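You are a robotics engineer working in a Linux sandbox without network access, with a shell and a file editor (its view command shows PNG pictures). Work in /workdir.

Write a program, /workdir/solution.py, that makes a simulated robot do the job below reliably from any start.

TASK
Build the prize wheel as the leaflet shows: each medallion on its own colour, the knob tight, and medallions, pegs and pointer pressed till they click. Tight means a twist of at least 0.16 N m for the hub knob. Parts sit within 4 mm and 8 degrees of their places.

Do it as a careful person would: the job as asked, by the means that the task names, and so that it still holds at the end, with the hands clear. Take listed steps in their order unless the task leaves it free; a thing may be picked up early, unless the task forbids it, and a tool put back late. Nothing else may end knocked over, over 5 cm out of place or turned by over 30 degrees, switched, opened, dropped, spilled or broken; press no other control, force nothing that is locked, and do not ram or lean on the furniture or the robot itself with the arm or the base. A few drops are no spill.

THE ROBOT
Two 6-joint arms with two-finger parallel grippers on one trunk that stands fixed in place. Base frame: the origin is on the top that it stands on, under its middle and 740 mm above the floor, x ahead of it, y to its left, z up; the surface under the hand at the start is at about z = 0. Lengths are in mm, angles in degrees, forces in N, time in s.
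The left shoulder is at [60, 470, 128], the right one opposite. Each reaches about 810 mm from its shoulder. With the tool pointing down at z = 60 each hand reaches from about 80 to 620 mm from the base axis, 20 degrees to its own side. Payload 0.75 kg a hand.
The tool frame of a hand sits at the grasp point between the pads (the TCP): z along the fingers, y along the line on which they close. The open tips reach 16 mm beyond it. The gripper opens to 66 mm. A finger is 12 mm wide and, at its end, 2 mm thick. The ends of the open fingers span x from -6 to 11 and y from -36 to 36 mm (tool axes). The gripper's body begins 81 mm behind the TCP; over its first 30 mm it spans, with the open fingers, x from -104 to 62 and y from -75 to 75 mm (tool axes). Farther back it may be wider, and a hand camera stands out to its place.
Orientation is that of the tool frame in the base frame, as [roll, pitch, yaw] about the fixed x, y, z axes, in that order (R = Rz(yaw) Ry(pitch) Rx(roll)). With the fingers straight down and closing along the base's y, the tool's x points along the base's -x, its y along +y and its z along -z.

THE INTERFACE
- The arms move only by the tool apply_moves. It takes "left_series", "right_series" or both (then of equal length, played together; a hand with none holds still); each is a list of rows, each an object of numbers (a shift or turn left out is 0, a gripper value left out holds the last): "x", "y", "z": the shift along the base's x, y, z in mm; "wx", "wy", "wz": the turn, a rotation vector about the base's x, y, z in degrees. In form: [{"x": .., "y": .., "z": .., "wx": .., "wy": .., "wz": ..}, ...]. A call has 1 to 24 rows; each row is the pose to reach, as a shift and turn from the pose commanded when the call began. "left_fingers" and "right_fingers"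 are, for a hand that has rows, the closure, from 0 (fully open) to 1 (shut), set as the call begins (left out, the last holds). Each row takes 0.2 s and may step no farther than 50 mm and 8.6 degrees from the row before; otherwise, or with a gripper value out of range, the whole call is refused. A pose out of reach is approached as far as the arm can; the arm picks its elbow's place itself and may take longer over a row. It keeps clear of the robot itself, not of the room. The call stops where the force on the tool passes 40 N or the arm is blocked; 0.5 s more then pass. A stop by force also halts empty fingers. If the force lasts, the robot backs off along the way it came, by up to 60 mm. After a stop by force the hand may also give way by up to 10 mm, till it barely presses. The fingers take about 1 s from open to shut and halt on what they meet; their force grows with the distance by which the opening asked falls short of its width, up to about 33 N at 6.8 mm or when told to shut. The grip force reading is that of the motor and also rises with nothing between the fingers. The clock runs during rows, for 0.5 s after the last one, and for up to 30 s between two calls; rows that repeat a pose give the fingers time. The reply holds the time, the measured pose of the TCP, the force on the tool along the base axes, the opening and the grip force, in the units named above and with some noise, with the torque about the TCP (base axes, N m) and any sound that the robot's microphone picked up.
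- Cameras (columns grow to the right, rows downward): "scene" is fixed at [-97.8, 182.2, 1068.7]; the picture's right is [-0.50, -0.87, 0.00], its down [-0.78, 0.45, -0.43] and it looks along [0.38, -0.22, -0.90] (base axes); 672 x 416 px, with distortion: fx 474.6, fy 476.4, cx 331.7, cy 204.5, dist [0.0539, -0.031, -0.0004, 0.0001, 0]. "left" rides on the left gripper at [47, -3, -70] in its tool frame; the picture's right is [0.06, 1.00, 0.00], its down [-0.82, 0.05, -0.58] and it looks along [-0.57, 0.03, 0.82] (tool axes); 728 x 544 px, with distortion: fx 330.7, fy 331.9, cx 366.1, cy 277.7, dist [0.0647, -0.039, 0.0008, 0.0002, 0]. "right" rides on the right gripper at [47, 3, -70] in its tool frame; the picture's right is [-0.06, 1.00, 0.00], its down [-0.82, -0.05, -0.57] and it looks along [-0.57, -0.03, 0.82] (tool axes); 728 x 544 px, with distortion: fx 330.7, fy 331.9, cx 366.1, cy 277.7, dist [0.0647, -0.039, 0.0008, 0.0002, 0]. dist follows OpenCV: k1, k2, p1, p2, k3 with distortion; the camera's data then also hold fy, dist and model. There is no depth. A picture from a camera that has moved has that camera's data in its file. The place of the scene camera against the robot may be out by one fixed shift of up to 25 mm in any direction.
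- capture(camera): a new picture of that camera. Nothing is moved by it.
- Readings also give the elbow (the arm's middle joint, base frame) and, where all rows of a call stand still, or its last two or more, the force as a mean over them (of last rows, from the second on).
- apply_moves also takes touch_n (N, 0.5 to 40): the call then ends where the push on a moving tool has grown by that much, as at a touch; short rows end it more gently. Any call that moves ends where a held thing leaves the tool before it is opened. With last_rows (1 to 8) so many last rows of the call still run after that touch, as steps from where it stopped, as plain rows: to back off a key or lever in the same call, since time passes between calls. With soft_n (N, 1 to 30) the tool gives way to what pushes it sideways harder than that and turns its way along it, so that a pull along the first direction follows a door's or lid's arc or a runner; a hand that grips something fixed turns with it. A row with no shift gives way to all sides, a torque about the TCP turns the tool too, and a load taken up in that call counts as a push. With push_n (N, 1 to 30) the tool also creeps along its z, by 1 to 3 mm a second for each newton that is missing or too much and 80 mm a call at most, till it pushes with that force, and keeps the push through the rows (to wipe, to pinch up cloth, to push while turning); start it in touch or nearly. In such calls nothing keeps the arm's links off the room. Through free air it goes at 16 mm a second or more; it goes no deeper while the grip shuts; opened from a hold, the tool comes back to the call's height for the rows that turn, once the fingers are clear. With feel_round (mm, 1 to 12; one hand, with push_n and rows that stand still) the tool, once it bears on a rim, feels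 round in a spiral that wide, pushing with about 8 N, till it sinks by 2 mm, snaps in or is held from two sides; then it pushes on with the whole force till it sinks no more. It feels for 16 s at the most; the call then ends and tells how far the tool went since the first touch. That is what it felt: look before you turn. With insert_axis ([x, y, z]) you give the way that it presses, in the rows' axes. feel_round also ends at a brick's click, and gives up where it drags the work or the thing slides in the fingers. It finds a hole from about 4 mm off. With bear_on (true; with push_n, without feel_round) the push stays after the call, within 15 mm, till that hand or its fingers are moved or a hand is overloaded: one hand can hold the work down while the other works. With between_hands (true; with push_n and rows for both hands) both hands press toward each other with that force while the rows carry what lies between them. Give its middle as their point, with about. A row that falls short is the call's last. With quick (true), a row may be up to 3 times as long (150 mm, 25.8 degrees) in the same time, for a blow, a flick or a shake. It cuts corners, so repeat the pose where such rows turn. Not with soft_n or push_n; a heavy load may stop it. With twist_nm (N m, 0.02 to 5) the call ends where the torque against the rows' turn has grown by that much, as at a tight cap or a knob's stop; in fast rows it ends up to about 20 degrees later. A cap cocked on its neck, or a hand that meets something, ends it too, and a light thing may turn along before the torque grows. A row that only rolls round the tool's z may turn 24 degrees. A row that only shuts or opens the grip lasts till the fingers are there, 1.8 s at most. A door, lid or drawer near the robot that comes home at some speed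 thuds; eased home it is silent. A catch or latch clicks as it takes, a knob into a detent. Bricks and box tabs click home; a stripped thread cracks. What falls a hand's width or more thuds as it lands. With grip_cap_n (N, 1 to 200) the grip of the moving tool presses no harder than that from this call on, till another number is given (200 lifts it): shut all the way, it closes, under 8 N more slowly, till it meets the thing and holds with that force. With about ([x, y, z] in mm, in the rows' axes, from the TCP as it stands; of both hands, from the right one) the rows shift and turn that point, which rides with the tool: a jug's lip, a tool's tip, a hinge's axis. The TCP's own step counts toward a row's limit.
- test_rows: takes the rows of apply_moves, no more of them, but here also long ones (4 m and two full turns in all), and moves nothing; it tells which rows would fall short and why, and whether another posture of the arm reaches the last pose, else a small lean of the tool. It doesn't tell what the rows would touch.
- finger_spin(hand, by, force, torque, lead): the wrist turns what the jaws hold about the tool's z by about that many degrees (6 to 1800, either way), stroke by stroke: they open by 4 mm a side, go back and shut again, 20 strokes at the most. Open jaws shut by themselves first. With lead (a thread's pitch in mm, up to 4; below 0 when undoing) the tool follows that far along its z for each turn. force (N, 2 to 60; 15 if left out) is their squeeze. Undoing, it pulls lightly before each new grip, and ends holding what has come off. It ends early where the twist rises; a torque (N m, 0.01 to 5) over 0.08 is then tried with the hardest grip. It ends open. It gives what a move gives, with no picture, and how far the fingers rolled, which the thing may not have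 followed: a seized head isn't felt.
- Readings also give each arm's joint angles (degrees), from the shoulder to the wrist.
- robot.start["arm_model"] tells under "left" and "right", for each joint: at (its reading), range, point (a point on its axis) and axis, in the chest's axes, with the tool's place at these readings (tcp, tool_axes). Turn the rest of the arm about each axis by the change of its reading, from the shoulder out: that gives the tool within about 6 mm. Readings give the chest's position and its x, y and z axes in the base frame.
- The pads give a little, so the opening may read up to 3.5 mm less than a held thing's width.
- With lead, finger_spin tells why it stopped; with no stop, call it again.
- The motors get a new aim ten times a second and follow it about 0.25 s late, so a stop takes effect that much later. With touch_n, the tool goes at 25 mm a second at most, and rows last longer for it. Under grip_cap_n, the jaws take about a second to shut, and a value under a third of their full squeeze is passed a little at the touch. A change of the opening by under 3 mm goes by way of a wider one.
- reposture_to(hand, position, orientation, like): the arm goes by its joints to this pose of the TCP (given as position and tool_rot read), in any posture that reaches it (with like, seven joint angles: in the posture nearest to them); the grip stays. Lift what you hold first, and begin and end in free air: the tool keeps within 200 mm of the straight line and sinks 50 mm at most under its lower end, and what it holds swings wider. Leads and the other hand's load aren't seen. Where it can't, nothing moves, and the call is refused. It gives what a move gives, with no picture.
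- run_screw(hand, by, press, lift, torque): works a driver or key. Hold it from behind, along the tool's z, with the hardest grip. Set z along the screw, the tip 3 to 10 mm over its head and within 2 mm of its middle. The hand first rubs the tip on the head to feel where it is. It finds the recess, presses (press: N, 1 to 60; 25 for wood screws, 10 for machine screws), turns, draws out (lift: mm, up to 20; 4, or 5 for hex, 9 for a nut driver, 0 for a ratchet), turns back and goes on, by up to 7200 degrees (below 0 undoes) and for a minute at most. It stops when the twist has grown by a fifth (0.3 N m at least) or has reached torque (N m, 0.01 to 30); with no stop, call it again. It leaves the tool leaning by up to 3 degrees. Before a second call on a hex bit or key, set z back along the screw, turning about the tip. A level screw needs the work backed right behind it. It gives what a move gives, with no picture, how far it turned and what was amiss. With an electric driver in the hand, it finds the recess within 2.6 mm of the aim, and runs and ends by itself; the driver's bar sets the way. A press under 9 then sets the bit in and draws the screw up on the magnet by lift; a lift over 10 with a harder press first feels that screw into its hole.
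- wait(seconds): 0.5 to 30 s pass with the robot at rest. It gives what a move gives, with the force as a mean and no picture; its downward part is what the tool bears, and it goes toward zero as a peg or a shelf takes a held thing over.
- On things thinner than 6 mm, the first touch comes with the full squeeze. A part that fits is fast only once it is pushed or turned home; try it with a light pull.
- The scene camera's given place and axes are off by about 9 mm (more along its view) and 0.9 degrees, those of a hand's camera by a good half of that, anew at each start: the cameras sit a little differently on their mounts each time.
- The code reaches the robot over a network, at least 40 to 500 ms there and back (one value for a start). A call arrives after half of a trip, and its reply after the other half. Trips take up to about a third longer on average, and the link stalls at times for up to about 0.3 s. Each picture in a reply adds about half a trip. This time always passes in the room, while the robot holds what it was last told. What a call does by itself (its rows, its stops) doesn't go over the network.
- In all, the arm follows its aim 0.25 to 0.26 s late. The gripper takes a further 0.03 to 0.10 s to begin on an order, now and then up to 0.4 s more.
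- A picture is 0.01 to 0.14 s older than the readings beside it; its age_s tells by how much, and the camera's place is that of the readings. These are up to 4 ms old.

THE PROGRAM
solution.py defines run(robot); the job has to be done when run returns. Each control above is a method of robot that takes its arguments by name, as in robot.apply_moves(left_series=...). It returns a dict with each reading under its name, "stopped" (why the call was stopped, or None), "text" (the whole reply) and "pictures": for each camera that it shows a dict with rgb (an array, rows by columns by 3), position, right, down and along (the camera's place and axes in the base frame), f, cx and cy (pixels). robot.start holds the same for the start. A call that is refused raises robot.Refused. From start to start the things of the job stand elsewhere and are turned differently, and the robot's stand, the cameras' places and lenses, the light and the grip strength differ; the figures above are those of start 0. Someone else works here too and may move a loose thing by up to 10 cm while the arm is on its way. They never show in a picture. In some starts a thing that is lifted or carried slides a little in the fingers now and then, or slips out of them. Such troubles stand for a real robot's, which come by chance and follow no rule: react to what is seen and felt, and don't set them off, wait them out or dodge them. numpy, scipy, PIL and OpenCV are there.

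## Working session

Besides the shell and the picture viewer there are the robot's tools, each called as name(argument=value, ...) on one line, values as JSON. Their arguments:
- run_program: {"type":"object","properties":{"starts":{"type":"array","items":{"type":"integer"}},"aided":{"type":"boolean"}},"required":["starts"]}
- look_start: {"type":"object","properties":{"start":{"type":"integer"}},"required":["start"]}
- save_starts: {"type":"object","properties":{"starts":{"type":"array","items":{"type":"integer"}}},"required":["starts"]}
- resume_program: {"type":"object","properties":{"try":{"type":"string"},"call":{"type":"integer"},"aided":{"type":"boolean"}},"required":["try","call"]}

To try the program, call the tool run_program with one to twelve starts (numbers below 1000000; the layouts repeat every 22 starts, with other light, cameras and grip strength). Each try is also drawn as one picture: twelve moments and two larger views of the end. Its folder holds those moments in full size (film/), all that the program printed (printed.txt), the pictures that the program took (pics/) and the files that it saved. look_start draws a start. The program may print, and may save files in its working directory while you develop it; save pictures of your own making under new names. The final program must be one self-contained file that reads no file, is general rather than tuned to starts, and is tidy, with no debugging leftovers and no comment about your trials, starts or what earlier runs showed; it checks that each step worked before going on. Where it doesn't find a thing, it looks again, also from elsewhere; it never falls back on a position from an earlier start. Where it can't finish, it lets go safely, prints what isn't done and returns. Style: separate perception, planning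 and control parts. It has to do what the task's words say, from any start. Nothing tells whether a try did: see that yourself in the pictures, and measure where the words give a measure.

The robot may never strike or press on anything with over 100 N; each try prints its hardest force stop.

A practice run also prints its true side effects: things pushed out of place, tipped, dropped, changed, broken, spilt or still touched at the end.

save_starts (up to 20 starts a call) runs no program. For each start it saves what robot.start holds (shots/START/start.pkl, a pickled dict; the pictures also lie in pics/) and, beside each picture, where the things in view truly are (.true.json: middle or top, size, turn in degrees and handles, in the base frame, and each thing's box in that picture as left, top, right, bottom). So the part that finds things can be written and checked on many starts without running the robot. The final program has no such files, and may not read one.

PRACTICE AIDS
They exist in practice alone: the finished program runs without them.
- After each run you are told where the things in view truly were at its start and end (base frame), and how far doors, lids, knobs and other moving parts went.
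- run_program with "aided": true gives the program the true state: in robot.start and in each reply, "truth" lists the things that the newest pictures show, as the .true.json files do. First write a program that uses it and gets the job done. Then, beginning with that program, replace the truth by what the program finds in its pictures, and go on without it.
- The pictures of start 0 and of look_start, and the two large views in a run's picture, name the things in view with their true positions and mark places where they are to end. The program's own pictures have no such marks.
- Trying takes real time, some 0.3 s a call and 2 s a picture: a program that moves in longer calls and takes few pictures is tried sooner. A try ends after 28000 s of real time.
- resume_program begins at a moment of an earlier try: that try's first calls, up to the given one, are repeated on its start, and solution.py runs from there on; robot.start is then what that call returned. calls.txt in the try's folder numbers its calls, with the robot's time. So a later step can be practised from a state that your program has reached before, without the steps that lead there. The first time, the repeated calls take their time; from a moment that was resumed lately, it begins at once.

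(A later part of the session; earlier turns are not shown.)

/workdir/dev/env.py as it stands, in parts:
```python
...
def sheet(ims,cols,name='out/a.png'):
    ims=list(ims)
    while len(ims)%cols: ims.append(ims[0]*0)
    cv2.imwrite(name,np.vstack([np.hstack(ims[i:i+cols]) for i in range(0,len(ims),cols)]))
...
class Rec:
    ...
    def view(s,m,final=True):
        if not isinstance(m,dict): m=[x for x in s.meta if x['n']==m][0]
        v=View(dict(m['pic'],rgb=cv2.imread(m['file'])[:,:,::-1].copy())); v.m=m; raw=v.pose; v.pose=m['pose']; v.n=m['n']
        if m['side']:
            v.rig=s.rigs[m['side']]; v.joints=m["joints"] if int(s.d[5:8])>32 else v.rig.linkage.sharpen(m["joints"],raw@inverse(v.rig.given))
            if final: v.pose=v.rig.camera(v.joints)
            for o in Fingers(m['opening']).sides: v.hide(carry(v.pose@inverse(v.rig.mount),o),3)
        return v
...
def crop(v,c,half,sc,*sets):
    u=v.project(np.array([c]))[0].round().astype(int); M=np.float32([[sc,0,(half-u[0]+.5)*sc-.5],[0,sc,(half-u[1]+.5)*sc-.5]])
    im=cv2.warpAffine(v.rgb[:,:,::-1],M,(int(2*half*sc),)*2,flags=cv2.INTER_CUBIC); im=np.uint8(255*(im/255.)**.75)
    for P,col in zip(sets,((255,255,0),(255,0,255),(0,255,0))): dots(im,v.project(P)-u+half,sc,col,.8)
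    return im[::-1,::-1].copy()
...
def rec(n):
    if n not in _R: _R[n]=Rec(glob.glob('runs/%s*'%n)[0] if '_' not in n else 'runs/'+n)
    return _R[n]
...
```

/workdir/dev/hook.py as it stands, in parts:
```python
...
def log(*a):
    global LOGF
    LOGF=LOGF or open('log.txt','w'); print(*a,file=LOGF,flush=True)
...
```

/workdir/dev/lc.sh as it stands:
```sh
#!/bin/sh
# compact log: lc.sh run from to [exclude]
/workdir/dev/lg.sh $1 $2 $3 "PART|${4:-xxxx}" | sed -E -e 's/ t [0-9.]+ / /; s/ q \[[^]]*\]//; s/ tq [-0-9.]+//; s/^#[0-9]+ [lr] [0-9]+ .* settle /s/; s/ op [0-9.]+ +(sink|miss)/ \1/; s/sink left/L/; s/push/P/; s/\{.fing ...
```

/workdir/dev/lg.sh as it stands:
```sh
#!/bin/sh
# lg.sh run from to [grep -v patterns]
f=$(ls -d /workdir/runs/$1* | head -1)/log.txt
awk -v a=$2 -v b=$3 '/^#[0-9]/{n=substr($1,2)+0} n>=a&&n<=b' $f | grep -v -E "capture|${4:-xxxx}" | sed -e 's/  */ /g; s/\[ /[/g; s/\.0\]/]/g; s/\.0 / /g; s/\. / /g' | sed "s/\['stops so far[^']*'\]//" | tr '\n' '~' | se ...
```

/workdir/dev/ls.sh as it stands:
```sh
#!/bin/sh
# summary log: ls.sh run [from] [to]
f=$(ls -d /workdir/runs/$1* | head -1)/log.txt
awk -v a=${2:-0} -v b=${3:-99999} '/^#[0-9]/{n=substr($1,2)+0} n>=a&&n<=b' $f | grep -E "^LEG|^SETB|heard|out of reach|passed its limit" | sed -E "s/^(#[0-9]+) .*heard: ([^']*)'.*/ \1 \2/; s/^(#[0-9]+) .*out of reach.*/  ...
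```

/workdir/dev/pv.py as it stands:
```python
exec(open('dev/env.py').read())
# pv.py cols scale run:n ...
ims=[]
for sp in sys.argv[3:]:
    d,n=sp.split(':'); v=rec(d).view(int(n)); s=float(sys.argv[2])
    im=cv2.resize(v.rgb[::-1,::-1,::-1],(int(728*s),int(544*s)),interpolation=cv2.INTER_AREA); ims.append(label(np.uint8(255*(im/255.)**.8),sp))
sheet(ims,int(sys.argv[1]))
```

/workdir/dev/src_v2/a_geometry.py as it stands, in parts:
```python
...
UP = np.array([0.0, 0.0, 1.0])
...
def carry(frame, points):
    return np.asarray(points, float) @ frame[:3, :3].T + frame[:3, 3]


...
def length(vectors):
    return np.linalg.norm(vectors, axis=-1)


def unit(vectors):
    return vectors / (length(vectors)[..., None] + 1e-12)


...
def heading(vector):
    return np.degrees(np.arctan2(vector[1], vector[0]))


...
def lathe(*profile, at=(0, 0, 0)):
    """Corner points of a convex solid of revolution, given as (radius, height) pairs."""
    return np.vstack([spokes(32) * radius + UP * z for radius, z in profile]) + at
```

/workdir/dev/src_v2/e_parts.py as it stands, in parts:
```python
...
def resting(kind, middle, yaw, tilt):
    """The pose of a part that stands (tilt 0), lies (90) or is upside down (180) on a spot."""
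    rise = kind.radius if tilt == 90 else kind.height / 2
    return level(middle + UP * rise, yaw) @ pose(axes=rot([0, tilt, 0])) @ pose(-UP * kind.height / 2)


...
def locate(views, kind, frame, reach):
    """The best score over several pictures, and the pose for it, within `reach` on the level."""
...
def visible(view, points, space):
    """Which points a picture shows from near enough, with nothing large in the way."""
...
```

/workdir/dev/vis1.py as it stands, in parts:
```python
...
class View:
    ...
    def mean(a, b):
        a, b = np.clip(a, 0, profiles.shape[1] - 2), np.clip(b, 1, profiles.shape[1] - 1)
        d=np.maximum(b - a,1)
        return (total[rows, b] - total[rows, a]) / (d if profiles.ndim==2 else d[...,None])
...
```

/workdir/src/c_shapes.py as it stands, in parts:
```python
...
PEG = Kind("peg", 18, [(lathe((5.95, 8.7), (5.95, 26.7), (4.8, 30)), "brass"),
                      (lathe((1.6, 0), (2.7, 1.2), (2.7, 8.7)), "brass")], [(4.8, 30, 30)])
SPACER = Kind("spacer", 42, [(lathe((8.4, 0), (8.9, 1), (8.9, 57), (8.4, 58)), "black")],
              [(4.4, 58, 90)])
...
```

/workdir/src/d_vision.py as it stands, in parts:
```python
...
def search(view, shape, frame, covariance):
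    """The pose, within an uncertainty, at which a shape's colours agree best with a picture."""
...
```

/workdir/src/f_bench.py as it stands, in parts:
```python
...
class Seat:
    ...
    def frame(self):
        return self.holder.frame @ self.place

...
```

```bash
cd /workdir && dev/ls.sh 041_start23 540 660; dev/lc.sh 041_start23 610 680; echo;  dev/lc.sh 041_start40 810 845
```

```text
 #563 snap
#566 peg [140 -33 15] up 1 cost 0 (r 10, 0) seat [256 51 43] #594 snap
#597 peg [244 -224 19] up 1 cost 0 (r 20, 0) seat [234 129 43] #622 snap
#625 peg [219 -307 10] up 0 cost 2 (r 50, 0) seat [294 188 43]
 HOLD 0.77 [-0.1 -0.1 0.1 -0 -0.5] 0.78 [-0 -0.1 -0 -0 -0.7] ERR [5.9 -0.7 -1.2] tilt 0/1 sight Wheel doubt 7 m 66 sh 0.61 [0.1 -0.4 0.6 -0 -0 -1.6] guide socket 0.74 [0.1 0.3 -0.6] LINE way [2.3 1.1 -28.9] target [235 131.8 43] sh 0.74
#611 r 3 go s[-0 -0.9 -0.6] s[0.6 -2 -2] s[0.7 0.7 1.9] s[0.6 1.2 1.2] s[0.2 0.4 -3.7]
 HOLD 0.77 [0.2 -0.1 0 -0.1 0] 0.77 [0.3 -0.1 -0.1 -0 -0] ERR [6.3 -0.3 -1.8] tilt 0/1 sight Wheel doubt 1.4 m 42 sh 0.56 [0 -0.1 0.2 0.1 -0 -0] guide socket 0.71 [-0.2 0.3 0.1] LINE way [-0.2 0.1 4] target [234.9 132.1 43.2] sh 0.71 L 17 P -5.0
#618 r 4 [231.9 127 74.1] f [-5.8 -16.7 -0.6] L 10.3 P 0.7
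#619 r 4 [232.6 128.3 72.5] f [-5.1 -15.9 2.6] L 8.6 P -0.8
#620 r 4 [233.7 129.9 70.4] f [1.9 4.8 8.5] L 6.6 P 2.7
#621 r 4 [233.5 130.3 69.7] f [-2.9 -12 8.3] L 5.9 P 3.9
#622 r 4 [233.9 130.6 66] f [2.2 7.7 12.8] op 10.6 ['heard: snap'] L 2.2 P 5.9
#623 r 3 [233.8 131.5 66.5] f [2.3 5.8 0.4] op 10.6 
#624 r 4 F0.48} [233.7 131.8 66.8] f [2.3 8.5 1.2] op 33.6 
#625 r 4 go
CHECKPOINT 625 peg real 1498 cpu 105
LEG #625 peg [219.8 -307.2 10] up 0 cost 2.4 ('right', 50, 0) op 19 34 seat [294 188.8 43] turn 0
#626 r 23 go s[0.2 1 -1.8]
 EXAM 0.83 0.79 [1.8 -0.4 -0.6 1.5 0.1 -3.6] ERR [6.1 -1.4 -0.9] tilt 90/90
#629 r 5 go s[0.6 -0.6 0.2]
 CLOSER 0.78 [-0.3 -0.1 -0.7 -0.8 0.5 -0] ERR [5.8 -1.5 -1.6] tilt 90/90 L 4.9 P -5.9
#632 r 4 [229 -310.3 24.6] f [-2.2 -2 7.5] L 2 P 2.2
#633 r 4 [228.9 -310.3 24.5] f [-1.9 -0.9 7.8] L 1.9 P 2.8
#634 r 1 F1.0} [228.3 -310.1 24.9] f [-3.9 -2.8 10] op 10.6 
#635 r 2 [228.4 -310.1 24.9] f [-2.6 -1.8 9.2] op 10.6 
#636 r 4 go
#637 r 24 [278.6 170.8 119.6] f [0.1 1.4 3.6] op 10.6 
#638 r 1 go s[-1.4 -0.7 2.5]
 HOLD 0.73 [-0.6 0 1.1 -0 -2.9] 0.74 [-0.9 0.1 1.6 0.1 -3.4] ERR [6.9 -0.6 0.4] tilt 4/3 guide socket 0.70 [8 3.1 -1.9] LINE way [13.7 8.2 -27.3] target [302 191.9 41.1] sh 0.70
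#641 r 3 go s[0.3 1 2.1] s[-1.6 -1.3 -4.3] s[0.4 -0.5 1.9]
 HOLD 0.74 [-0.6 -0.1 1.2 0 -3] 0.76 [-1.1 -0.1 1.8 0.2 -3.4] ERR [7.6 -0.9 -0.9] tilt 0/2 sight Wheel doubt 4.3 m 27 sh 0.42 [-2 -2.1 1.8 -0.1 -0.4 -0.4] guide socket 0.67 [0.2 0.1 -0.3] LINE way [-0.3 0.6 -2.3] target [302.2 192 40.8] sh 0.67 L 23.2 P -3.9
#646 r 4 [297.4 178.9 68.1] f [-3.2 -13.4 3.6] L 14.2 P 1.1
#647 r 4 [298.4 180.2 67.5] f [-3.7 -13.1 7.2] L 13.6 P 2.2
#648 r 4 [299.5 180.7 67.3] f [-0.7 -2.9 11.5] L 13.5 P 4.2
#649 r 4 [300.8 180.7 67.2] f [-1.8 -5.6 12.8] L 13.4 P 6.1
#650 r 4 [301.4 181.5 66.8] f [-3.2 -11.4 13.1] L 13 P 5.6
#651 r 4 [302.5 182.1 66.5] f [1.8 3.5 15.4] L 12.8 P 6.7
#652 r 4 [302.7 182.9 69.2] f [-3.1 -13.9 -0.6] op 10.6 
#653 r 2 go s[0.3 -0 0.5]
 HOLD 0.73 [-0.4 -0.2 0.5 0.1 -1.3] 0.76 [-0.4 -0.2 1.5 0.2 3.5] ERR [6.8 -0.5 -0.4] tilt 1/4 guide socket 0.69 [4.3 0.8 -0.4] LINE way [-2.3 -3.6 -12.2] target [306.5 192.7 40.4] sh 0.69
#656 r 2 go s[0.2 -0.4 2.3] s[0.6 1.5 0.4] s[-1.8 0.2 -4.2] s[1 1.4 -0] s[0.4 1.4 2.7] s[-0.8 -2.3 -4.6] s[-0.4 -2.9 -2.4] s[0.2 1.2 3]
 HOLD 0.74 [-0.4 -0.2 0.5 0.1 -1.3] 0.77 [-0.2 -0.2 1.2 0.2 4] ERR [7 -0.5 -0.6] tilt 0/3 sight Wheel doubt 4.7 m 27 sh 0.39 [-3.8 -2 2.7 -0.6 -0.3 -2.1] guide socket 0.68 [0.1 0.3 0.2] LINE way [-0.2 -0.8 -2.8] target [306.6 193.1 40.7] sh 0.68 L 23.7 P -4.8
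#666 r 4 [304.1 179.9 66.7] f [-2.9 -14.4 6.5] L 13.6 P 0.8
#667 r 4 [304.6 180.3 66.8] f [-2.7 -12.5 8.7] L 13.8 P 2.8
#668 r 4 [305.7 181.5 66.7] f [-2.5 -12.1 10.5] L 13.7 P 4.8
#669 r 4 [306.3 182.3 66.2] f [-0.3 -2.9 13.6] L 13.2 P 6.2
#670 r 4 [307.4 183.1 65.6] f [-1.9 -9.6 14.6] L 12.7 P 6.8
#671 r 4 [307.9 183.8 65.1] f [-1.9 -9.6 15.3] L 12.2 P 6.9
#672 r 4 [308 184.3 64.8] f [0 -3.9 16.8] L 12 P 6.9
#673 r 4 [306.6 183.5 55.3] f [2.3 5.4 14.2] L 2.3 P 5.4
#674 r 4 [306.4 183.6 55.2] f [-0.9 -6.9 13] L 2.2 P 5.5
#675 r 4 [306.4 183.7 55] f [3.2 10.4 15.9] L 2 P 6.2
#676 r 4 [306.5 184 55] f [0.9 5.9 17.5] L 2 P 7.1
#677 r 4 [306.5 183.9 54.9] f [1.2 9.5 15.8] L 1.9 P 8.1
#678 r 5 [306.1 184.2 56] f [-2.5 -7.1 -1] op 10.6 
 HOLD 0.62 [-1.8 -0.5 -1 0.2 -0.5] 0.69 [-1.3 -0.4 -1.5 0.4 8.9] ERR [8 -1.3 -0.2] tilt 2/13
#680 r 1 [306.2 184.3 56.4] f [0.6 -0.8 0] op 10.6 

#810 r 4 go
LEG #810 peg [455 -300 6] up 0 cost 1.3 ('right', 50, 0) op 34 19 seat [346.1 186.4 43] turn 0
#811 r 8 go s[0.2 -0.4 4]
 EXAM 0.78 0.74 [0.2 -0.7 -0.6 0.3 1.1 -0.2] ERR [0.2 -3.8 -1] tilt 91/90
#814 r 5 go s[0.6 0.1 0.3]
 CLOSER 0.75 [0.2 -0 -1.1 1 -1 0.1] ERR [0.5 -3.8 -1.8] tilt 90/90 L 5.1 P -4.6
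#817 r 4 [464.8 -297 12.5] f [-10.1 -4.4 4.7] L 1.4 P 2.3
#818 r 1 F1.0} [464.4 -297 12.5] f [-5.8 -2.9 6.4] op 10.5 
#819 r 2 [464.4 -297 12.5] f [-5.1 -3.3 5.1] op 10.5 
#820 r 4 go
#821 r 24 [316.3 184.7 187.2] f [0.2 1.3 3.4] op 10.5 
#822 r 2 go s[-2.7 3.4 -1.6]
 HOLD 0.77 [-0.3 -0 0.7 0 -2.1] 0.77 [-0.5 -0.1 0.9 0 -3.2] ERR [9.3 -1 -0.9] tilt 3/2 guide socket 0.65 [0.8 1.3 -2.8] LINE way [9.2 2.8 -24] target [346.9 187.6 40.2] sh 0.65
#825 r 3 go s[-0.4 -1.8 3.7] s[-0.9 -1.2 1.2] s[1.2 -0.4 -2.1] s[0.9 -0.1 1.9]
 HOLD 0.77 [-0.3 0.1 0.7 -0 -2.2] 0.78 [-0.5 0.1 1 -0 -3] ERR [9 -1.8 -0.9] tilt 0/2 guide socket 0.51 [0.3 0.7 0.2] LINE way [-0.6 0.6 -1.7] target [347.1 188.3 40.4] sh 0.51 L 22.7 P -3.6
#831 r 4 [329.8 187.8 76.9] f [-0.6 0.1 5.6] L 14.5 P 1.6
#832 r 4 [330.8 188.7 76.1] f [0.2 3.6 8.8] L 13.7 P 1.0
#833 r 4 [331.2 189.7 75.7] f [-4.4 -15.8 9.7] L 13.3 P 2.3
#834 r 4 [331.6 190.8 75.6] f [-3.4 -12.9 12.5] L 13.2 P 3.1
#835 r 4 [331.8 191.6 75.6] f [-0.7 -0.4 16.6] L 13.2 P 6.2
#836 r 4 [331.4 192.4 67.7] f [1.5 2.3 11.5] L 5.3 P 4.2
#837 r 4 [331.4 192.5 67.6] f [1.3 8.1 15] L 5.2 P 5.5
#838 r 4 [331.5 192.6 67.6] f [-2 -7.6 15.9] L 5.2 P 5.9
#839 r 4 [331.6 192.6 67.5] f [-1.4 -7.3 16.4] L 5.1 P 7.3
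#840 r 5 [331.5 192.9 68.5] f [0.5 1.1 -1] op 10.5 
 HOLD 0.59 [-0.2 -0.1 0.6 0 -1.8] 0.60 [0.6 -0.1 0.7 0.1 4.8] ERR [8.8 -1.4 -0.4] tilt 1/1
#842 r 1 [331.6 193 70.6] f [-5.1 -18.6 -0.7] op 10.5 
#843 r 4 F0.71} [331.6 193.4 72] f [-3.8 -17 -0.5] op 18.5 
#844 r 4 go
#845 r 24 [383.2 -470.3 272] f [7.8 1.9 2.9] op 18.5 
```

```bash
cd /workdir && dev/lc.sh 041_start27 716 736; cat dev/mv.py | head -20; grep -c . /dev/null; for r in 041_start23 041_start40 041_start27; do grep -E "^#[0-9]+ capture" runs/$r/log.txt | awk '{print substr($1,2)}' | awk -v r=$r '(r=="041_start23"&&$1>636&&$1<682)||(r=="041_start40"&&$1>820&&$1<845)||(r=="041_start27"&&$1>716&&$1<736)' | tr '\n' ' '; echo; done
```

```text
#716 r 2 go
LEG #716 peg [219 -204.2 9.6] up -0 cost 6.5 ('right', 50, 0) op 19 34 stage 1 [125 45 0] turn 0
#717 r 11 go s[-0.4 -0.2 -1.7]
 HOLD 0.66 [1.5 -0.2 0.6 0.1 2.4] 0.66 [1.3 -0.3 1.2 0.3 3.8] ERR [-5.7 12.9 1] tilt 25/49
#720 r 5 go s[-0.5 -0.4 -1.8] L 7.7 P -4.5
#722 r 4 [135.9 23 32.8] f [-2.1 -4.5 1.1] L -1.2 P -1.4
#723 r 1 [135.5 22.8 32.8] f [-2 -5.2 0.1] op 10.8 
#724 r 4 F0.48} [136.6 23.6 33] f [0.2 1.9 -0.3] op 33.8 
#725 r 4 go
LEG #725 peg [125 45 15] up 1 cost 1.1 ('left', -20, 0) op 34 34 seat [300.6 193.5 43] turn 0
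#726 r 22 go
#727 l 19 go s[-0 0.3 1]
 EXAM 0.64 0.60 [-2.5 -0 -0.2 0.3 -0.3 0.7] ERR [-3.6 8.9 8.8] tilt 0/90
#730 l 5 go s[-0.6 0.3 -0.3]
 CLOSER 0.46 [-0.1 -0.4 -0.2 0.1 0.1 -0.4] ERR [-3.7 8.5 8.6] tilt 0/90
#733 l 1 F1.0} [127.1 41.7 27.4] f [-0.4 2.2 -0.9] op 0 
#734 l 2 [127.2 41.7 27.4] f [0.1 2.7 0] op 0 
SETBACK #734 the peg is not in the hand
#735 l 1 [127.3 41.6 27.4] f [-0.2 1.5 -0.4] op 0 
#736 l 4 F0.48} [127.4 41.6 27.4] f [1.5 -1.4 -1.6] op 34.1 
exec(open('dev/env.py').read())
# things that jump between looks
for d in sys.argv[1:]:
    R=rec(d); last={}
    for m in R.meta:
        for t in m['truth'] or []:
            n=t['name']; c=np.array(t['centre'])
            if 'peg' in n: continue
            if n in last and length(c-last[n][1])>5 and abs(c[2]-last[n][1][2])<2 and c[2]<48+100*(n=='leaflet'): print(d,n,last[n],'->',m['n'],c,t['yaw'])
            last[n]=(m['n'],c,t['yaw'])
0
640 645 655 665 679 
824 830 841 
719 729 732 
```

```bash
cd /workdir && dev/lc.sh 041_start27 651 694 | cut -c1-220; python3 dev/pv.py 2 0.8 041_start23:640 041_start23:645 041_start27:719 041_start27:732
```

```text
#651 r 4 go
CHECKPOINT 651 peg real 1692 cpu 107
LEG #651 peg [219 -207.2 10] up 0 cost 4.8 ('right', 50, 0) op 19 34 seat [375.6 159.6 43] turn 0
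#652 r 24 F0.71} [267.3 -134.8 127.2] f [6.7 5.6 -1.4] op 18.6 
#653 r 7 go s[0.4 0.8 -1.8]
 EXAM 0.82 0.79 [-0.6 2.7 -0.3 -0 0.1 -0.3] ERR [2.3 5.5 -0.4] tilt 89/90
#656 r 5 go s[0.2 -0.6 -0]
 CLOSER 0.76 [0.7 0.2 -0 0.3 0.2 -0.1] ERR [3 5.8 -0.4] tilt 90/90 L 4.1 P -3.8
#659 r 4 [214.5 -216 27.7] f [-2 -4 11.7] L 4.3 P 4.0
#660 r 1 F1.0} [214.3 -216.7 25.9] f [-2 -2.2 2] op 10.5 
#661 r 2 [214.3 -216.7 25.9] f [-1.5 -2 2.8] op 10.5 
#662 r 4 go
#663 r 24 [368.7 59 142.1] f [-6.7 -9.2 -0.7] op 10.5 
#664 r 9 go s[1.5 1.2 -0.8]
 HOLD 0.77 [0.4 -0 0.6 0 0.9] 0.79 [-0.3 -0.1 1.8 0.2 1.6] ERR [0.6 5.8 1.2] tilt 1/2 sight Wheel doubt 7 m 29 sh 0.42 [-1.2 1.8 1.8 0.1 0.1 2.1] guide socket 0.73 [-2.6 7.9 -0.7] LINE way [-4.2 11.6 -20.9] target [373 1
#667 r 3 go s[2.3 -0.5 4.8] s[0.5 -1.9 -1.3] s[-2.6 -1.4 -3.1] s[-2.7 0.2 4.8] s[-1.1 0.9 2.1] s[-0.4 0.5 0.2]
 HOLD 0.77 [0.4 -0.1 0.6 0 1] 0.78 [-0.2 -0.1 1.6 0.1 1.8] ERR [-0.1 4.6 -1.5] tilt 0/1 guide socket 0.69 [-0.6 -0 -1.7] LINE way [-0.1 -0.5 -1.9] target [372.4 167.5 40.6] sh 0.69 L 22.8 P -4.7
#675 r 4 [375.3 150.9 81.1] f [-9.8 -12 5.8] L 13.5 P 1.3
#676 r 4 [375.3 151.7 80.8] f [-9.2 -12 9.8] L 13.2 P 3.4
#677 r 4 [375.2 153.8 80.5] f [0.6 1.5 11.1] L 13 P 3.8
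#678 r 4 [375.3 154.7 79.9] f [-5.9 -7.3 11.4] L 12.3 P 4.8
#679 r 4 [375.4 156 79.1] f [4.7 7 14.9] L 11.6 P 6.1
#680 r 4 [375.7 156.5 77.8] f [-4.3 -5.2 14.6] L 10.3 P 6.0
#681 r 4 [375.9 156.5 75.4] f [-2.1 -2 14.3] L 7.8 P 5.8
#682 r 4 [376.4 156.9 72.7] f [-4.9 -5.1 11.5] L 5.1 P 4.5
#683 r 4 [378.2 156.2 66.4] f [-3.6 -4.7 11.8] L -1.2 P 4.0
#684 r 4 [378.5 156.7 67.8] f [-6.2 -7.5 -0.8] op 10.8 
 HOLD 0.38 [-0.6 -0.1 0.2 0.1 -0.9] 0.51 [-15.1 -0.2 6.1 0.4 -17.5] ERR [0.4 1.8 -9.1] tilt 2/46
#686 r 1 [378.2 156.1 68.8] f [-8 -11.1 -1.9] op 10.8 
#687 r 3 go s[0.1 1.2 2.4]
 HOLD 0.54 [0.2 -0.1 0.2 0 1] 0.65 [-3.9 -0.3 4.3 0.6 -10.2] ERR [-0.2 10.9 -2.3] tilt 17/46 guide socket 0.73 [3.1 -4.7 -0.6]
SETBACK #689 the right arm does not reach
#690 r 1 [379.4 158 100.7] f [-5.6 -7.8 -1.8] op 10.8 
#691 r 3 go
LEG #691 peg [219 -204.2 9.6] up -0 cost 5 ('right', 50, 0) op 19 34 seat [295.8 195.3 43] turn 0
#692 r 15 go s[-1.2 -2 -4.3]
 HOLD 0.67 [0.1 -0.2 0.3 0.3 0.3] 0.67 [-0.6 -0.3 1.4 0.5 0.9] ERR [11.5 8.9 -1.8] tilt 26/48 sight Wheel doubt 7 m 26 sh 0.36 [-0.5 -4 0.6 0.2 0.6 -6.7] guide socket 0.40 [-0.9 -6.2 -0.4]
SETBACK #694 the right arm does not reach
```

View /workdir/out/a.png

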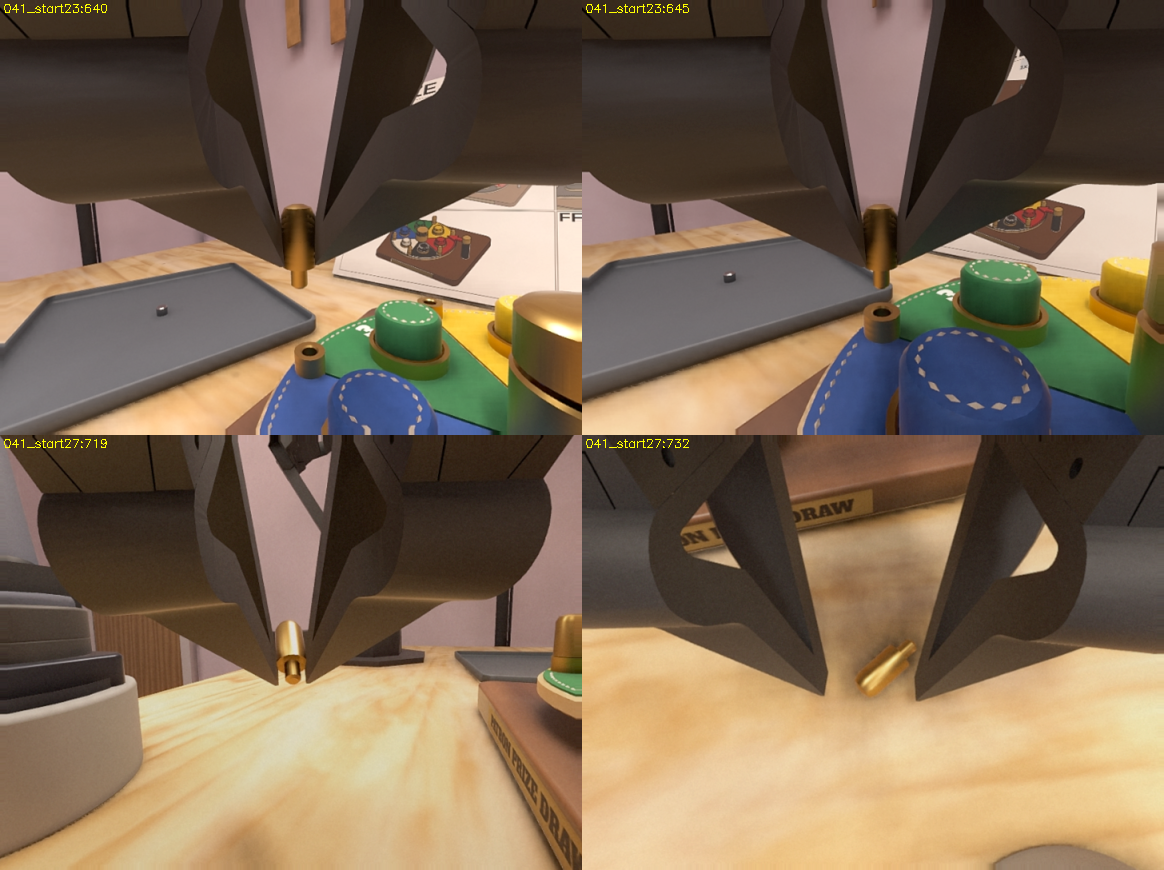

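```bash
cd /workdir && cat > dev/st1.py <<'EOF'
import re,glob,sys
# per fitted part: calls, attempts, sounds
for d in sorted(sum((glob.glob('runs/%s*'%a) for a in sys.argv[1:]),[])):
    L=open(d+'/log.txt').read().split('CHECKPOINT')[1:]; out=[]
    for seg in L:
        legs=re.findall(r"LEG #\d+ (\w+).*?\('(\w)\w+', (-?\d+), \d+\).*?(seat|stage).*turn (-?\d+)",seg)
        if not legs: continue
        ev=''
        for l in seg.split('\n'):
            if l.startswith('LEG'):
                m=re.search(r"\('(\w)\w+', (-?\d+), \d+\).*?(seat|stage).*turn (-?\d+)",l); ev+=' T' if m[4] not in('0','-0') else ' %s%s%s'%(m[1],m[2],'S' if m[3]=='stage' else '')
            elif 'heard' in l: ev+='*'*l.count('snap')+'o'*l.count('pop')+'!'*l.count('thud')
            elif l.startswith('SETB'): ev+='X'
            elif 'sink left' in l and float(l.split()[2])>16 and float(l.split()[4])<-1: ev+='v'
        out.append(legs[-1][0][:3]+ev)
    print(d[5:],' |'.join(out))
EOF
python3 dev/st1.py 041; grep -h heard runs/041*/log.txt | grep -o "heard[^']*" | sort | uniq -c
```

```text
041_start22 bea r20v |whe l0v |kno r0S l0 |yel r20v* |bla r10vv* |red r30v* |whi r20v* |gre T r10v* |blu r10v* |peg l10v* |peg r10v* |peg r10v* |peg r20v* |peg r30X r30v* |peg T r-20v* |spa l20v |poi r10v*
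041_start23 bea l20v |whe l0v |kno r0S l0 |yel r20v* |whi l20vvv* |gre T r10vv* |blu r20v* |bla T r10v* |red r20v* |peg r10v* |peg r10v* |peg r20v* |peg r50vvvvvv |peg l10X l10X l10ov*vvvv |peg l10ov*vvvv |peg l10ov*vvv |peg l10X l10ov*vvvv |peg l10ov*vvvv |peg l10ov*vvvv |peg l10ovvvvv |peg l10v*vvv |peg l10ov*vvv |peg l10ov*vvvv
041_start27 bea r30v |whe l0v |kno r0S l0 |red r10v* |gre l10v* |whi l30v* |yel r20vv* |bla r20v* |blu T r20v* |peg r10v* |peg r10v* |peg r20v* |peg r20v* |peg r50vX r50X r50X r50X r50X r50X r50S l-20X l50v*
041_start28 bea r20v |whe l0v |kno r0S l0 |yel r10v* |gre T r10v* |bla l20v* |whi T r10v* |blu r20v* |red T r10v* |peg r10v* |peg r10v* |peg r20v* |peg r20v* |peg r50vvv* |peg r-50vvv* |spa r10 |poi r0v*
041_start31 bea r20v |whe l0v |kno r-20S l0 |yel l20v* |gre T r10v* |blu r20v* |whi T r10v* |bla r20v* |red T r10v* |peg r20v* |peg r10v* |peg r20v* |peg r20v* |peg T r10vvv* |peg r20X r20X r110S r50v* |spa r10v |poi r-10v*
041_start38 bea r30v |whe l0v |kno r0S l0 |yel r20v* |blu l10vv* |whi T r10v* |bla r20vv* |gre T r10v* |red T r10v* |peg r10v* |peg r10v* |peg r20v* |peg r20v* |peg T r10v* |peg r-50v* |spa l10X r20v |poi r0v*
041_start40 bea r30v |whe l0v |kno r0S l0 |blu l10vv* |gre T r10v* |yel r20v* |whi T r10v* |bla r20vv* |red T r10v* |peg r20vv* |peg r10X r20v* |peg r20vv* |peg T r10v* |peg r40X r50v* |peg r100S r50vvvvv |peg l10X l0ov*vvvv |peg l10ov*vvv |peg l10ov*vvvv |peg l10ov*vvvv |peg l10ov*vvv |peg l10ov*vv |peg l10ovv*vvvv |peg l10ov*vvv
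041_start43 bea r20v |whe l0v |kno r0S l0 |red r10v* |whi l20vv* |gre r20v* |yel r10X r20v* |blu T r10v* |bla r30v* |peg r10v* |peg r10v* |peg r20v* |peg l20v* |peg r10v* |peg r-30X r-30vv* |spa l10 |poi l10X r0v*
     17 heard: pop
    113 heard: snap
```

```bash
cd /workdir && dev/lc.sh 041_start43 652 672 | cut -c1-260; echo; dev/lc.sh 041_start43 768 778| cut -c1-260; echo; dev/lc.sh 041_start22 680 696| cut -c1-260; echo; dev/lc.sh 041_start38 718 738| cut -c1-260; dev/ls.sh 041_start38 733 770
```

```text
s[1.4 -1.1 -0.6] s[1.5 -1.3 -0.6] s[1.6 -1.5 -0.6] s[1.6 -1.5 -0.6] s[1.5 -1.7 0.1] s[1.5 -1.8 0.1] s[1.5 -1.8 0.1] s[1.5 -1.9 0.1]
 CLOSER 0.66 [-0.1 0.7 -0.1 -0.1 -0 0.2] ERR [3.5 4.3 -0.3] tilt 0/0 s[1.6 -2.7 0.3] s[1.6 -2.7 0.3] s[1.5 -2.8 0.3] s[1.4 -3.3 0.8]
SETBACK #664 the right hand does not get to its place
#665 r 1 [44.7 -349.8 29.2] f [0.1 -0.6 0] op 33.6 ["right hand out of reach, approached as far as the arm can: row 1 (row 1: the arm would meet the robot's body; short by 5 mm and 1 degrees)"]
#666 r 8 go
LEG #666 peg [39.5 -347.7 14.7] up 1 cost 5 ('right', -30, 0) op 34 34 seat [184.5 180.8 43] turn 0
#667 r 1 go s[-0.1 -0.1 -0.8]
 EXAM 0.71 0.71 [0.1 -1.2 -0.1 -0.4 0.2 0] ERR [3.7 3.2 -0.5] tilt 1/0
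#670 r 6 go s[0.9 0.7 4.7] s[0.7 0.2 2.7]

#768 l 4 F0.39} [212.7 -26 73.2] f [1.3 -2.9 -0.4] op 40 
#769 l 4 go
 CONFIRM 0.58 [0.7 -0.1 -0.4 0.5 0.1 0.4] ERR [2.2 0.9 -2.6] tilt 1/0
CHECKPOINT 770 pointer real 1716 cpu 129
LEG #770 pointer [-7.5 -142.1 9.5] up 1 cost 0.2 ('left', 10, 195) op 42 42 seat [216.7 -18.7 80] turn 0
#771 l 8 go s[12.4 -2 27.2]
 EXAM 0.72 0.79 [0.6 -3.2 -1.7 -0.4 -0.1 -6.7] ERR [3.4 -0.7 -2.4] tilt 0/0
#774 l 9 [-4.1 -148.2 72.7] f [-0.7 -3.2 0.6] op 41.9 ["left hand out of reach, approached as far as the arm can: row 3 (row 3: the arm would meet the robot's body; short by 4 mm and 0 degrees)"]
SETBACK #774 the left arm was held up
#775 l 1 [-4.1 -148.1 72.7] f [-0.6 -1 0.7] op 41.9 
#776 l 4 go
LEG #776 pointer [-7 -145.2 7.8] up 1 cost 0.8 ('right', 0, 285) op 42 42 seat [216.7 -18.7 80] turn 0
#777 l 24 [372 414 271.9] f [8.2 -3.5 4] op 41.9 
#778 l 7 go

#680 r 23 go s[-1.3 -1.6 -2.7]
 HOLD 0.81 [-0.4 -0.1 0.5 0 -1.7] 0.81 [-0.8 -0.1 1 0 -1.6] ERR [3.7 -0.7 -0.9] tilt 1/1 sight Wheel doubt 7 m 40 sh 0.51 [-2 -0.2 0.6 0.1 -0.3 1.4] guide socket 0.63 [0.6 0.6 -0.4] LINE way [-0.9 4.8 -20.8] target [346.6 138.7 43.2] sh 0.63
#683 r 2 go s[0.4 0.4 6.7] s[2 3.5 2.9] s[-1.7 -0 -8.8] s[-1.1 -0.3 3.2] s[1.8 -0.6 -1.5] s[1.1 -0.7 4.6] s[1.9 1.7 -2.5] s[-1.2 -2.2 -8.1]
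SETBACK #691 the right hand does not get to its place
#692 r 1 [339.1 141.2 79.6] f [8.3 18.1 0.5] op 10.6 
#693 r 5 go
LEG #693 peg [329.5 -427.2 13.6] up 1 cost 0.6 ('right', 30, 0) op 34 34 seat [346.7 138.7 43] turn 0
#694 r 3 go s[1.2 0.9 6.7]
 HOLD 0.80 [-0.3 -0.1 0.5 0 -1.1] 0.80 [-0.5 -0.1 0.9 0 -1.1] ERR [4.2 -1.7 -1.5] tilt 1/1 sight Wheel doubt 7 m 48 sh 0.55 [0.2 -1.5 0.8 0 -0.3 2.6] guide socket 0.66 [0.6 0.5 -0.3] LINE way [-2.4 0.2 -30.1] target [343.8 137.1 43.4] sh 0.66

s[0.5 0.1 0.2]
#719 l 24 F0.53} [300.5 156.5 72.7] f [-5.4 3.6 0.3] op 31 
#720 l 1 go
#721 l 1 [305 156.4 72.9] f [-0.5 0.4 -0.2] op 31 
#722 l 4 F0.36} [305.7 155.9 72.8] f [3.2 -3.5 0] op 41.8 
#723 l 4 go sight Wheel doubt 7 m 110 sh 0.56 [0.6 0.3 0.9 -0.2 0.4 0.9]
LEG #724 spacer [474.1 45.3 29] up 1 cost 0.1 ('left', 10, 0) op 40 40 seat [302.2 -14 22] turn 0
#725 l 11 go s[-0 -0.8 1.1]
 EXAM 0.45 0.47 [1.5 -4.1 0 -0.4 -0 -0.4] 
#728 l 5 go s[0.3 -1.7 0.8] s[-0.8 0.6 0.6]
 CLOSER 0.19 [0.3 0.5 0.4 -0 -0.1 0] 
#732 l 1 F1.0} [481 41.7 60.6] f [5 -4.5 0.4] op 0 
#733 l 2 [481 41.8 60.6] f [4.5 -4.4 0.2] op 0 
SETBACK #733 the spacer is not in the hand
#734 l 1 [480.9 42.1 58.6] f [11.4 -10.8 1.2] op 0 
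#735 l 4 F0.39} [480.5 42.6 58.7] f [-0.5 0 -1.3] op 40 
#736 l 1 [480.2 42.7 58.3] f [3.3 -1.9 -0.5] op 40 
#737 l 5 go
LEG #737 spacer [130.6 -253.5 29] up 1 cost 0.6 ('right', 20, 0) op 40 40 seat [302.2 -14 22] turn 0
#738 l 20 go
SETBACK #733 the spacer is not in the hand
#737 spacer [130 -253 29] up 1 cost 0 (r 20, 0) seat [302 -14 22]
#769 pointer [391 -230 13] up 1 cost 0 (r 0, 255) seat [304 -12 80]
```

```bash
cd /workdir && cat > dev/st2.py <<'EOF'
import re,glob,sys,collections
import numpy as np
S=collections.defaultdict(lambda: collections.defaultdict(list))
for d in sorted(sum((glob.glob('runs/%s*'%a) for a in sys.argv[1:]),[])):
    k=None
    for l in open(d+'/log.txt'):
        w=l.split()
        if l.startswith('LEG'): k=w[2]; n=w[1]
        if l.startswith('CHECKPOINT') and int(w[1])>720 and k=='peg' and d[-2:] in('23','40'): break
        if w and w[0]=='EXAM': S[k]['score'].append(float(w[1])); S[k]['exam'].append(float(w[2]))
        if w and w[0] in('CLOSER','HOLD','CONFIRM'): S[k][w[0].lower()].append(float(w[1]))
        if w and w[0]=='PART':
            sc=float(re.search(r' (\d\.\d\d) ',l)[1]); S[w[1]]['spare' if 'spare' in l else 'part'].append(sc)
for k,D in S.items(): print(k,' '.join('%s %s..%d'%(n,(np.sort(v)[::-1 if n=='spare' else 1][:4]*100).round().astype(int).tolist(),100*np.median(v)) for n,v in sorted(D.items())).replace(',',''))
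EOF
python3 dev/st2.py 041 035 039; grep "PART spacer" runs/041_start38/log.txt; grep -E "^#7(2[5-9]|3[0-3]) capture" runs/041_start38/log.txt;  python3 dev/pv.py 2 0.7 041_start38:727 041_start38:731
```

```text
wheel closer [34 36 38 39]..43 confirm [42 47 48 48]..50 hold [43 44 45 45]..49 part [100 100 100 100]..100
red closer [70 71 73 73]..76 exam [0 69 72 73]..78 hold [68 69 77 78]..79 part [95 95 95 95]..95 score [2 83 83 83]..83 spare [43 43 43 41]..38
yellow closer [74 74 77 77]..79 exam [3 75 77 78]..80 hold [68 69 69 73]..77 part [79 86 92 93]..94 score [3 82 82 82]..83
blue closer [65 68 68 70]..72 exam [3 68 68 68]..74 hold [64 67 68 68]..73 part [88 93 93 94]..95 score [5 82 82 83]..83
spacer closer [19 70 71 71]..73 confirm [57 58 63 66]..64 exam [47 64 69 70]..70 hold [62 64 68 69]..73 part [45 65 68 68]..74 score [36 45 64 65]..65 spare [38 37]..37
peg closer [27 38 42 43]..75 exam [38 46 50 51]..76 hold [38 50 54 62]..76 part [42 52 54 59]..87 score [45 51 54 58]..82 spare [47 34]..40
pointer closer [65 75 76 78]..78 exam [76 79 79 79]..79 hold [53 54 59 61]..75 part [67 71 72 72]..81 score [72 78 79 82]..82
green closer [67 67 68 69]..69 exam [67 67 68 68]..69 hold [70 71 72 73]..78 part [91 94 94 94]..95 score [82 83 83 83]..83
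bearing closer [68 69 71 72]..75 confirm [60 61 62 62]..63 exam [72 74 74 74]..76 hold [64 65 66 67]..74 part [81 81 82 85]..88 score [75 76 77 77]..81
white closer [53 58 59 60]..64 exam [57 58 60 60]..61 hold [51 53 56 57]..62 part [72 79 83 84]..87 score [60 64 77 77]..80 spare [36]..36
black closer [66 67 68 70]..71 exam [64 66 66 68]..74 hold [62 67 68 68]..73 part [57 65 69 77]..80 score [61 66 66 75]..80
knob closer [47 53 57 59]..69 exam [2 26 29 31]..74 hold [45 62 63 63]..76 part [64 66 68 70]..76 score [7 28 31 41]..74 spare [39 39 38 36]..37
  PART spacer 0.45 [474.1 45.3 29.0] up 1.0 
  PART spacer 0.38 [130.6 -253.5 29.0] up 1.0 spare
  PART spacer 0.37 [489.8 245.3 29.0] up 1.0 spare
#727 capture left
#731 capture left
```

View /workdir/out/a.png

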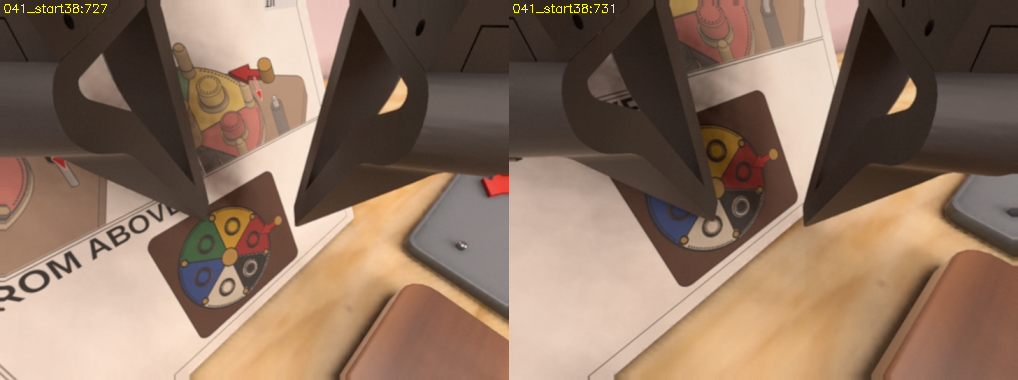

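```bash
cd /workdir && for f in runs/041*/log.txt; do awk -v f=${f:15:2} '/^LEG/{k=$3;n=$2} /^CHECKPOINT/{if($2>900&&(f==23||f==40)||f==23&&$2>700)exit} k=="peg"&&((/EXAM/&&($3<.68||$2<.7))||(/CLOSER/&&$2<.66)){print f,n,$1,$2,(/EXAM/?$3:""),$NF}' $f; done | tr '\n' ';'
cat > dev/an27.py <<'EOF'
exec(open('dev/env.py').read())
exec(open('dev/ck.py').read())
for d,spots in (('041_start40',[(328,-88,4),(259,-50,0)]),('041_start31',[(321,-100,0)]),('041_start27',[(400,-50,0)]),('041_start38',[(130,-253,0)])):
    job,n=load(d,0); r=rec(d); views=[r.view(m) for m in r.meta if m['side'] and m['n']<=n]; b=job.bench
    space=b.space([p for p in b.candidates if p is not b.wheel]); kind=SPACER if '38' in d else PEG; ims=globals().setdefault('ims',[])
    for spot in map(np.array,spots):
        around = spot + lathe((kind.radius, 8), (kind.radius, kind.height))[::4]
        useful = sorted((view for view in views if visible(view, around, space).mean() > .8),key=lambda view: length(view.eye - spot))
        print(d,spot,[(v.n,int(length(v.eye-spot)),int(heading(v.eye-spot)),int(np.degrees(np.arcsin(unit(v.eye-spot)[2])))) for v in useful],[(round(p.score,2),p.frame[2,2].round(1)) for p in b.candidates if length(p.middle-spot)<35])
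        for U in (useful[:4],useful):
            st=locate(U,kind,resting(kind,spot,0,0),15); ly=max((locate(U,kind,resting(kind,spot,y,90),10) for y in range(0,360,15)),key=lambda o:o[0])
            print('   stand %.2f lie %.2f'%(st[0],ly[0]),st[1][:3,3].round(),carry(ly[1],UP*15).round())
        row=[crop(v,spot+UP*kind.height/3,40,2) for v in useful[:6]]; ims+=row+[row[0]*0]*(6-len(row))
sheet(ims,6)
EOF
cat > dev/ck.py <<'EOF'
import re
class _U(pickle.Unpickler):
    def persistent_load(s,n): return None if n=='SPY' else eval(n,globals())
def load(d,n):
    N=sorted(int(re.findall(r'ck(\d+)',f)[0]) for f in glob.glob('runs/%s/ck*.pkl'%d)); n=[x for x in N if x>=n][0]
    return _U(open('runs/%s/ck%d.pkl'%(d,n),'rb')).load()[0],n
EOF
python3 dev/an27.py
```

```text
2/ #726 EXAM 0.54 0.60 0/0;2/ #726 CLOSER 0.64  0/0;3/ #732 EXAM 0.73 0.60 0/90;3/ #735 EXAM 0.74 0.62 0/90;3/ #735 CLOSER 0.37  0/90;3/ #926 EXAM 0.64 0.69 0/0;3/ #926 CLOSER 0.65  0/0;7/ #725 EXAM 0.64 0.60 0/90;7/ #725 CLOSER 0.46  0/90;7/ #762 EXAM 0.69 0.74 89/90;8/ #739 CLOSER 0.50  90/90;8/ #739 CLOSER 0.42  90/90;1/ #722 EXAM 0.45 0.46 0/90;1/ #727 EXAM 0.58 0.38 0/90;1/ #727 CLOSER 0.27  0/90;1/ #819 EXAM 0.51 0.51 85/90;1/ #819 CLOSER 0.43  83/90;0/ #574 EXAM 0.75 0.50 0/90;0/ #574 CLOSER 0.38  0/90;0/ #731 EXAM 0.38 0.47 90/5;0/ #790 EXAM 0.50 0.67 93/90;0/ #790 CLOSER 0.63  93/90;0/ #895 EXAM 0.43 0.48 0/90;0/ #895 CLOSER 0.30  0/90;0/ #1011 CLOSER 0.64  0/0;0/ #1095 CLOSER 0.62  0/0;0/ #1176 CLOSER 0.63  0/0;0/ #1259 CLOSER 0.61  0/0;0/ #1340 EXAM 0.68 0.73 0/0;0/ #1340 CLOSER 0.62  0/0;0/ #1425 CLOSER 0.62  0/0;0/ #1534 CLOSER 0.61  0/0;3/ #646 EXAM 0.69 0.71 0/0;041_start40 [328 -88   4] [(88, 259, -92, 74), (97, 260, -111, 53), (46, 261, -94, 61), (52, 297, -124, 37), (67, 302, -115, 40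), (91, 325, -60, 62), (64, 332, -144, 47), (24, 341, 121, 53), (116, 362, 117, 51), (76, 383, -91, 47)] [(np.float64(0.73), np.float64(0.0)), (np.float64(0.59), np.float64(1.0))]
   stand 0.60 lie 0.81 [330. -96.   4.] [332. -89.  10.]
   stand 0.45 lie 0.85 [332. -98.   4.] [332. -89.  10.]
041_start40 [259 -50   0] [(43, 256, -18, 70), (100, 278, -103, 62), (97, 281, -86, 49), (88, 283, -58, 63), (52, 303, -105, 37), (24, 312, 105, 63), (64, 322, -123, 51), (49, 322, -112, 49), (15, 374, 74, 31), (104, 398, 98, 41)] [(np.float64(0.47), np.float64(-1.0))]
   stand 0.50 lie 0.54 [264. -55.   0.] [263. -49.   6.]
   stand 0.40 lie 0.44 [264. -52.   0.] [266. -48.   6.]
041_start31 [ 321 -100    0] [(43, 250, -25, 78), (91, 255, -114, 52), (76, 261, -71, 53), (49, 309, -120, 52), (24, 313, 112, 62), (100, 319, -148, 48), (125, 347, 120, 47), (103, 356, -167, 40), (15, 369, 77, 31), (27, 376, 80, 39), (79, 395, -102, 41), (97, 399, -124, 44)] [(np.float64(0.42), np.float64(1.0))]
   stand 0.47 lie 0.58 [ 326. -105.    0.] [324. -94.   6.]
   stand 0.39 lie 0.48 [320. -91.   0.] [324. -94.   6.]
041_start27 [400 -50   0] [(52, 292, -118, 53), (70, 293, -122, 46), (73, 305, -104, 45), (125, 333, 93, 44), (91, 350, -149, 49), (15, 356, 99, 32), (55, 358, -125, 34), (40, 384, -139, 39), (128, 394, 84, 31)] []
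   stand 0.49 lie 0.60 [400. -44.   0.] [401. -45.   6.]
   stand 0.36 lie 0.53 [400. -44.   0.] [402. -44.   6.]
041_start38 [ 130 -253    0] [(94, 266, -121, 65), (55, 267, -2, 67), (91, 307, 155, 62)] [(np.float64(0.38), np.float64(1.0))]
   stand 0.39 lie 0.13 [ 130. -253.    0.] [ 142. -259.    9.]
   stand 0.39 lie 0.13 [ 130. -253.    0.] [ 142. -259.    9.]
```

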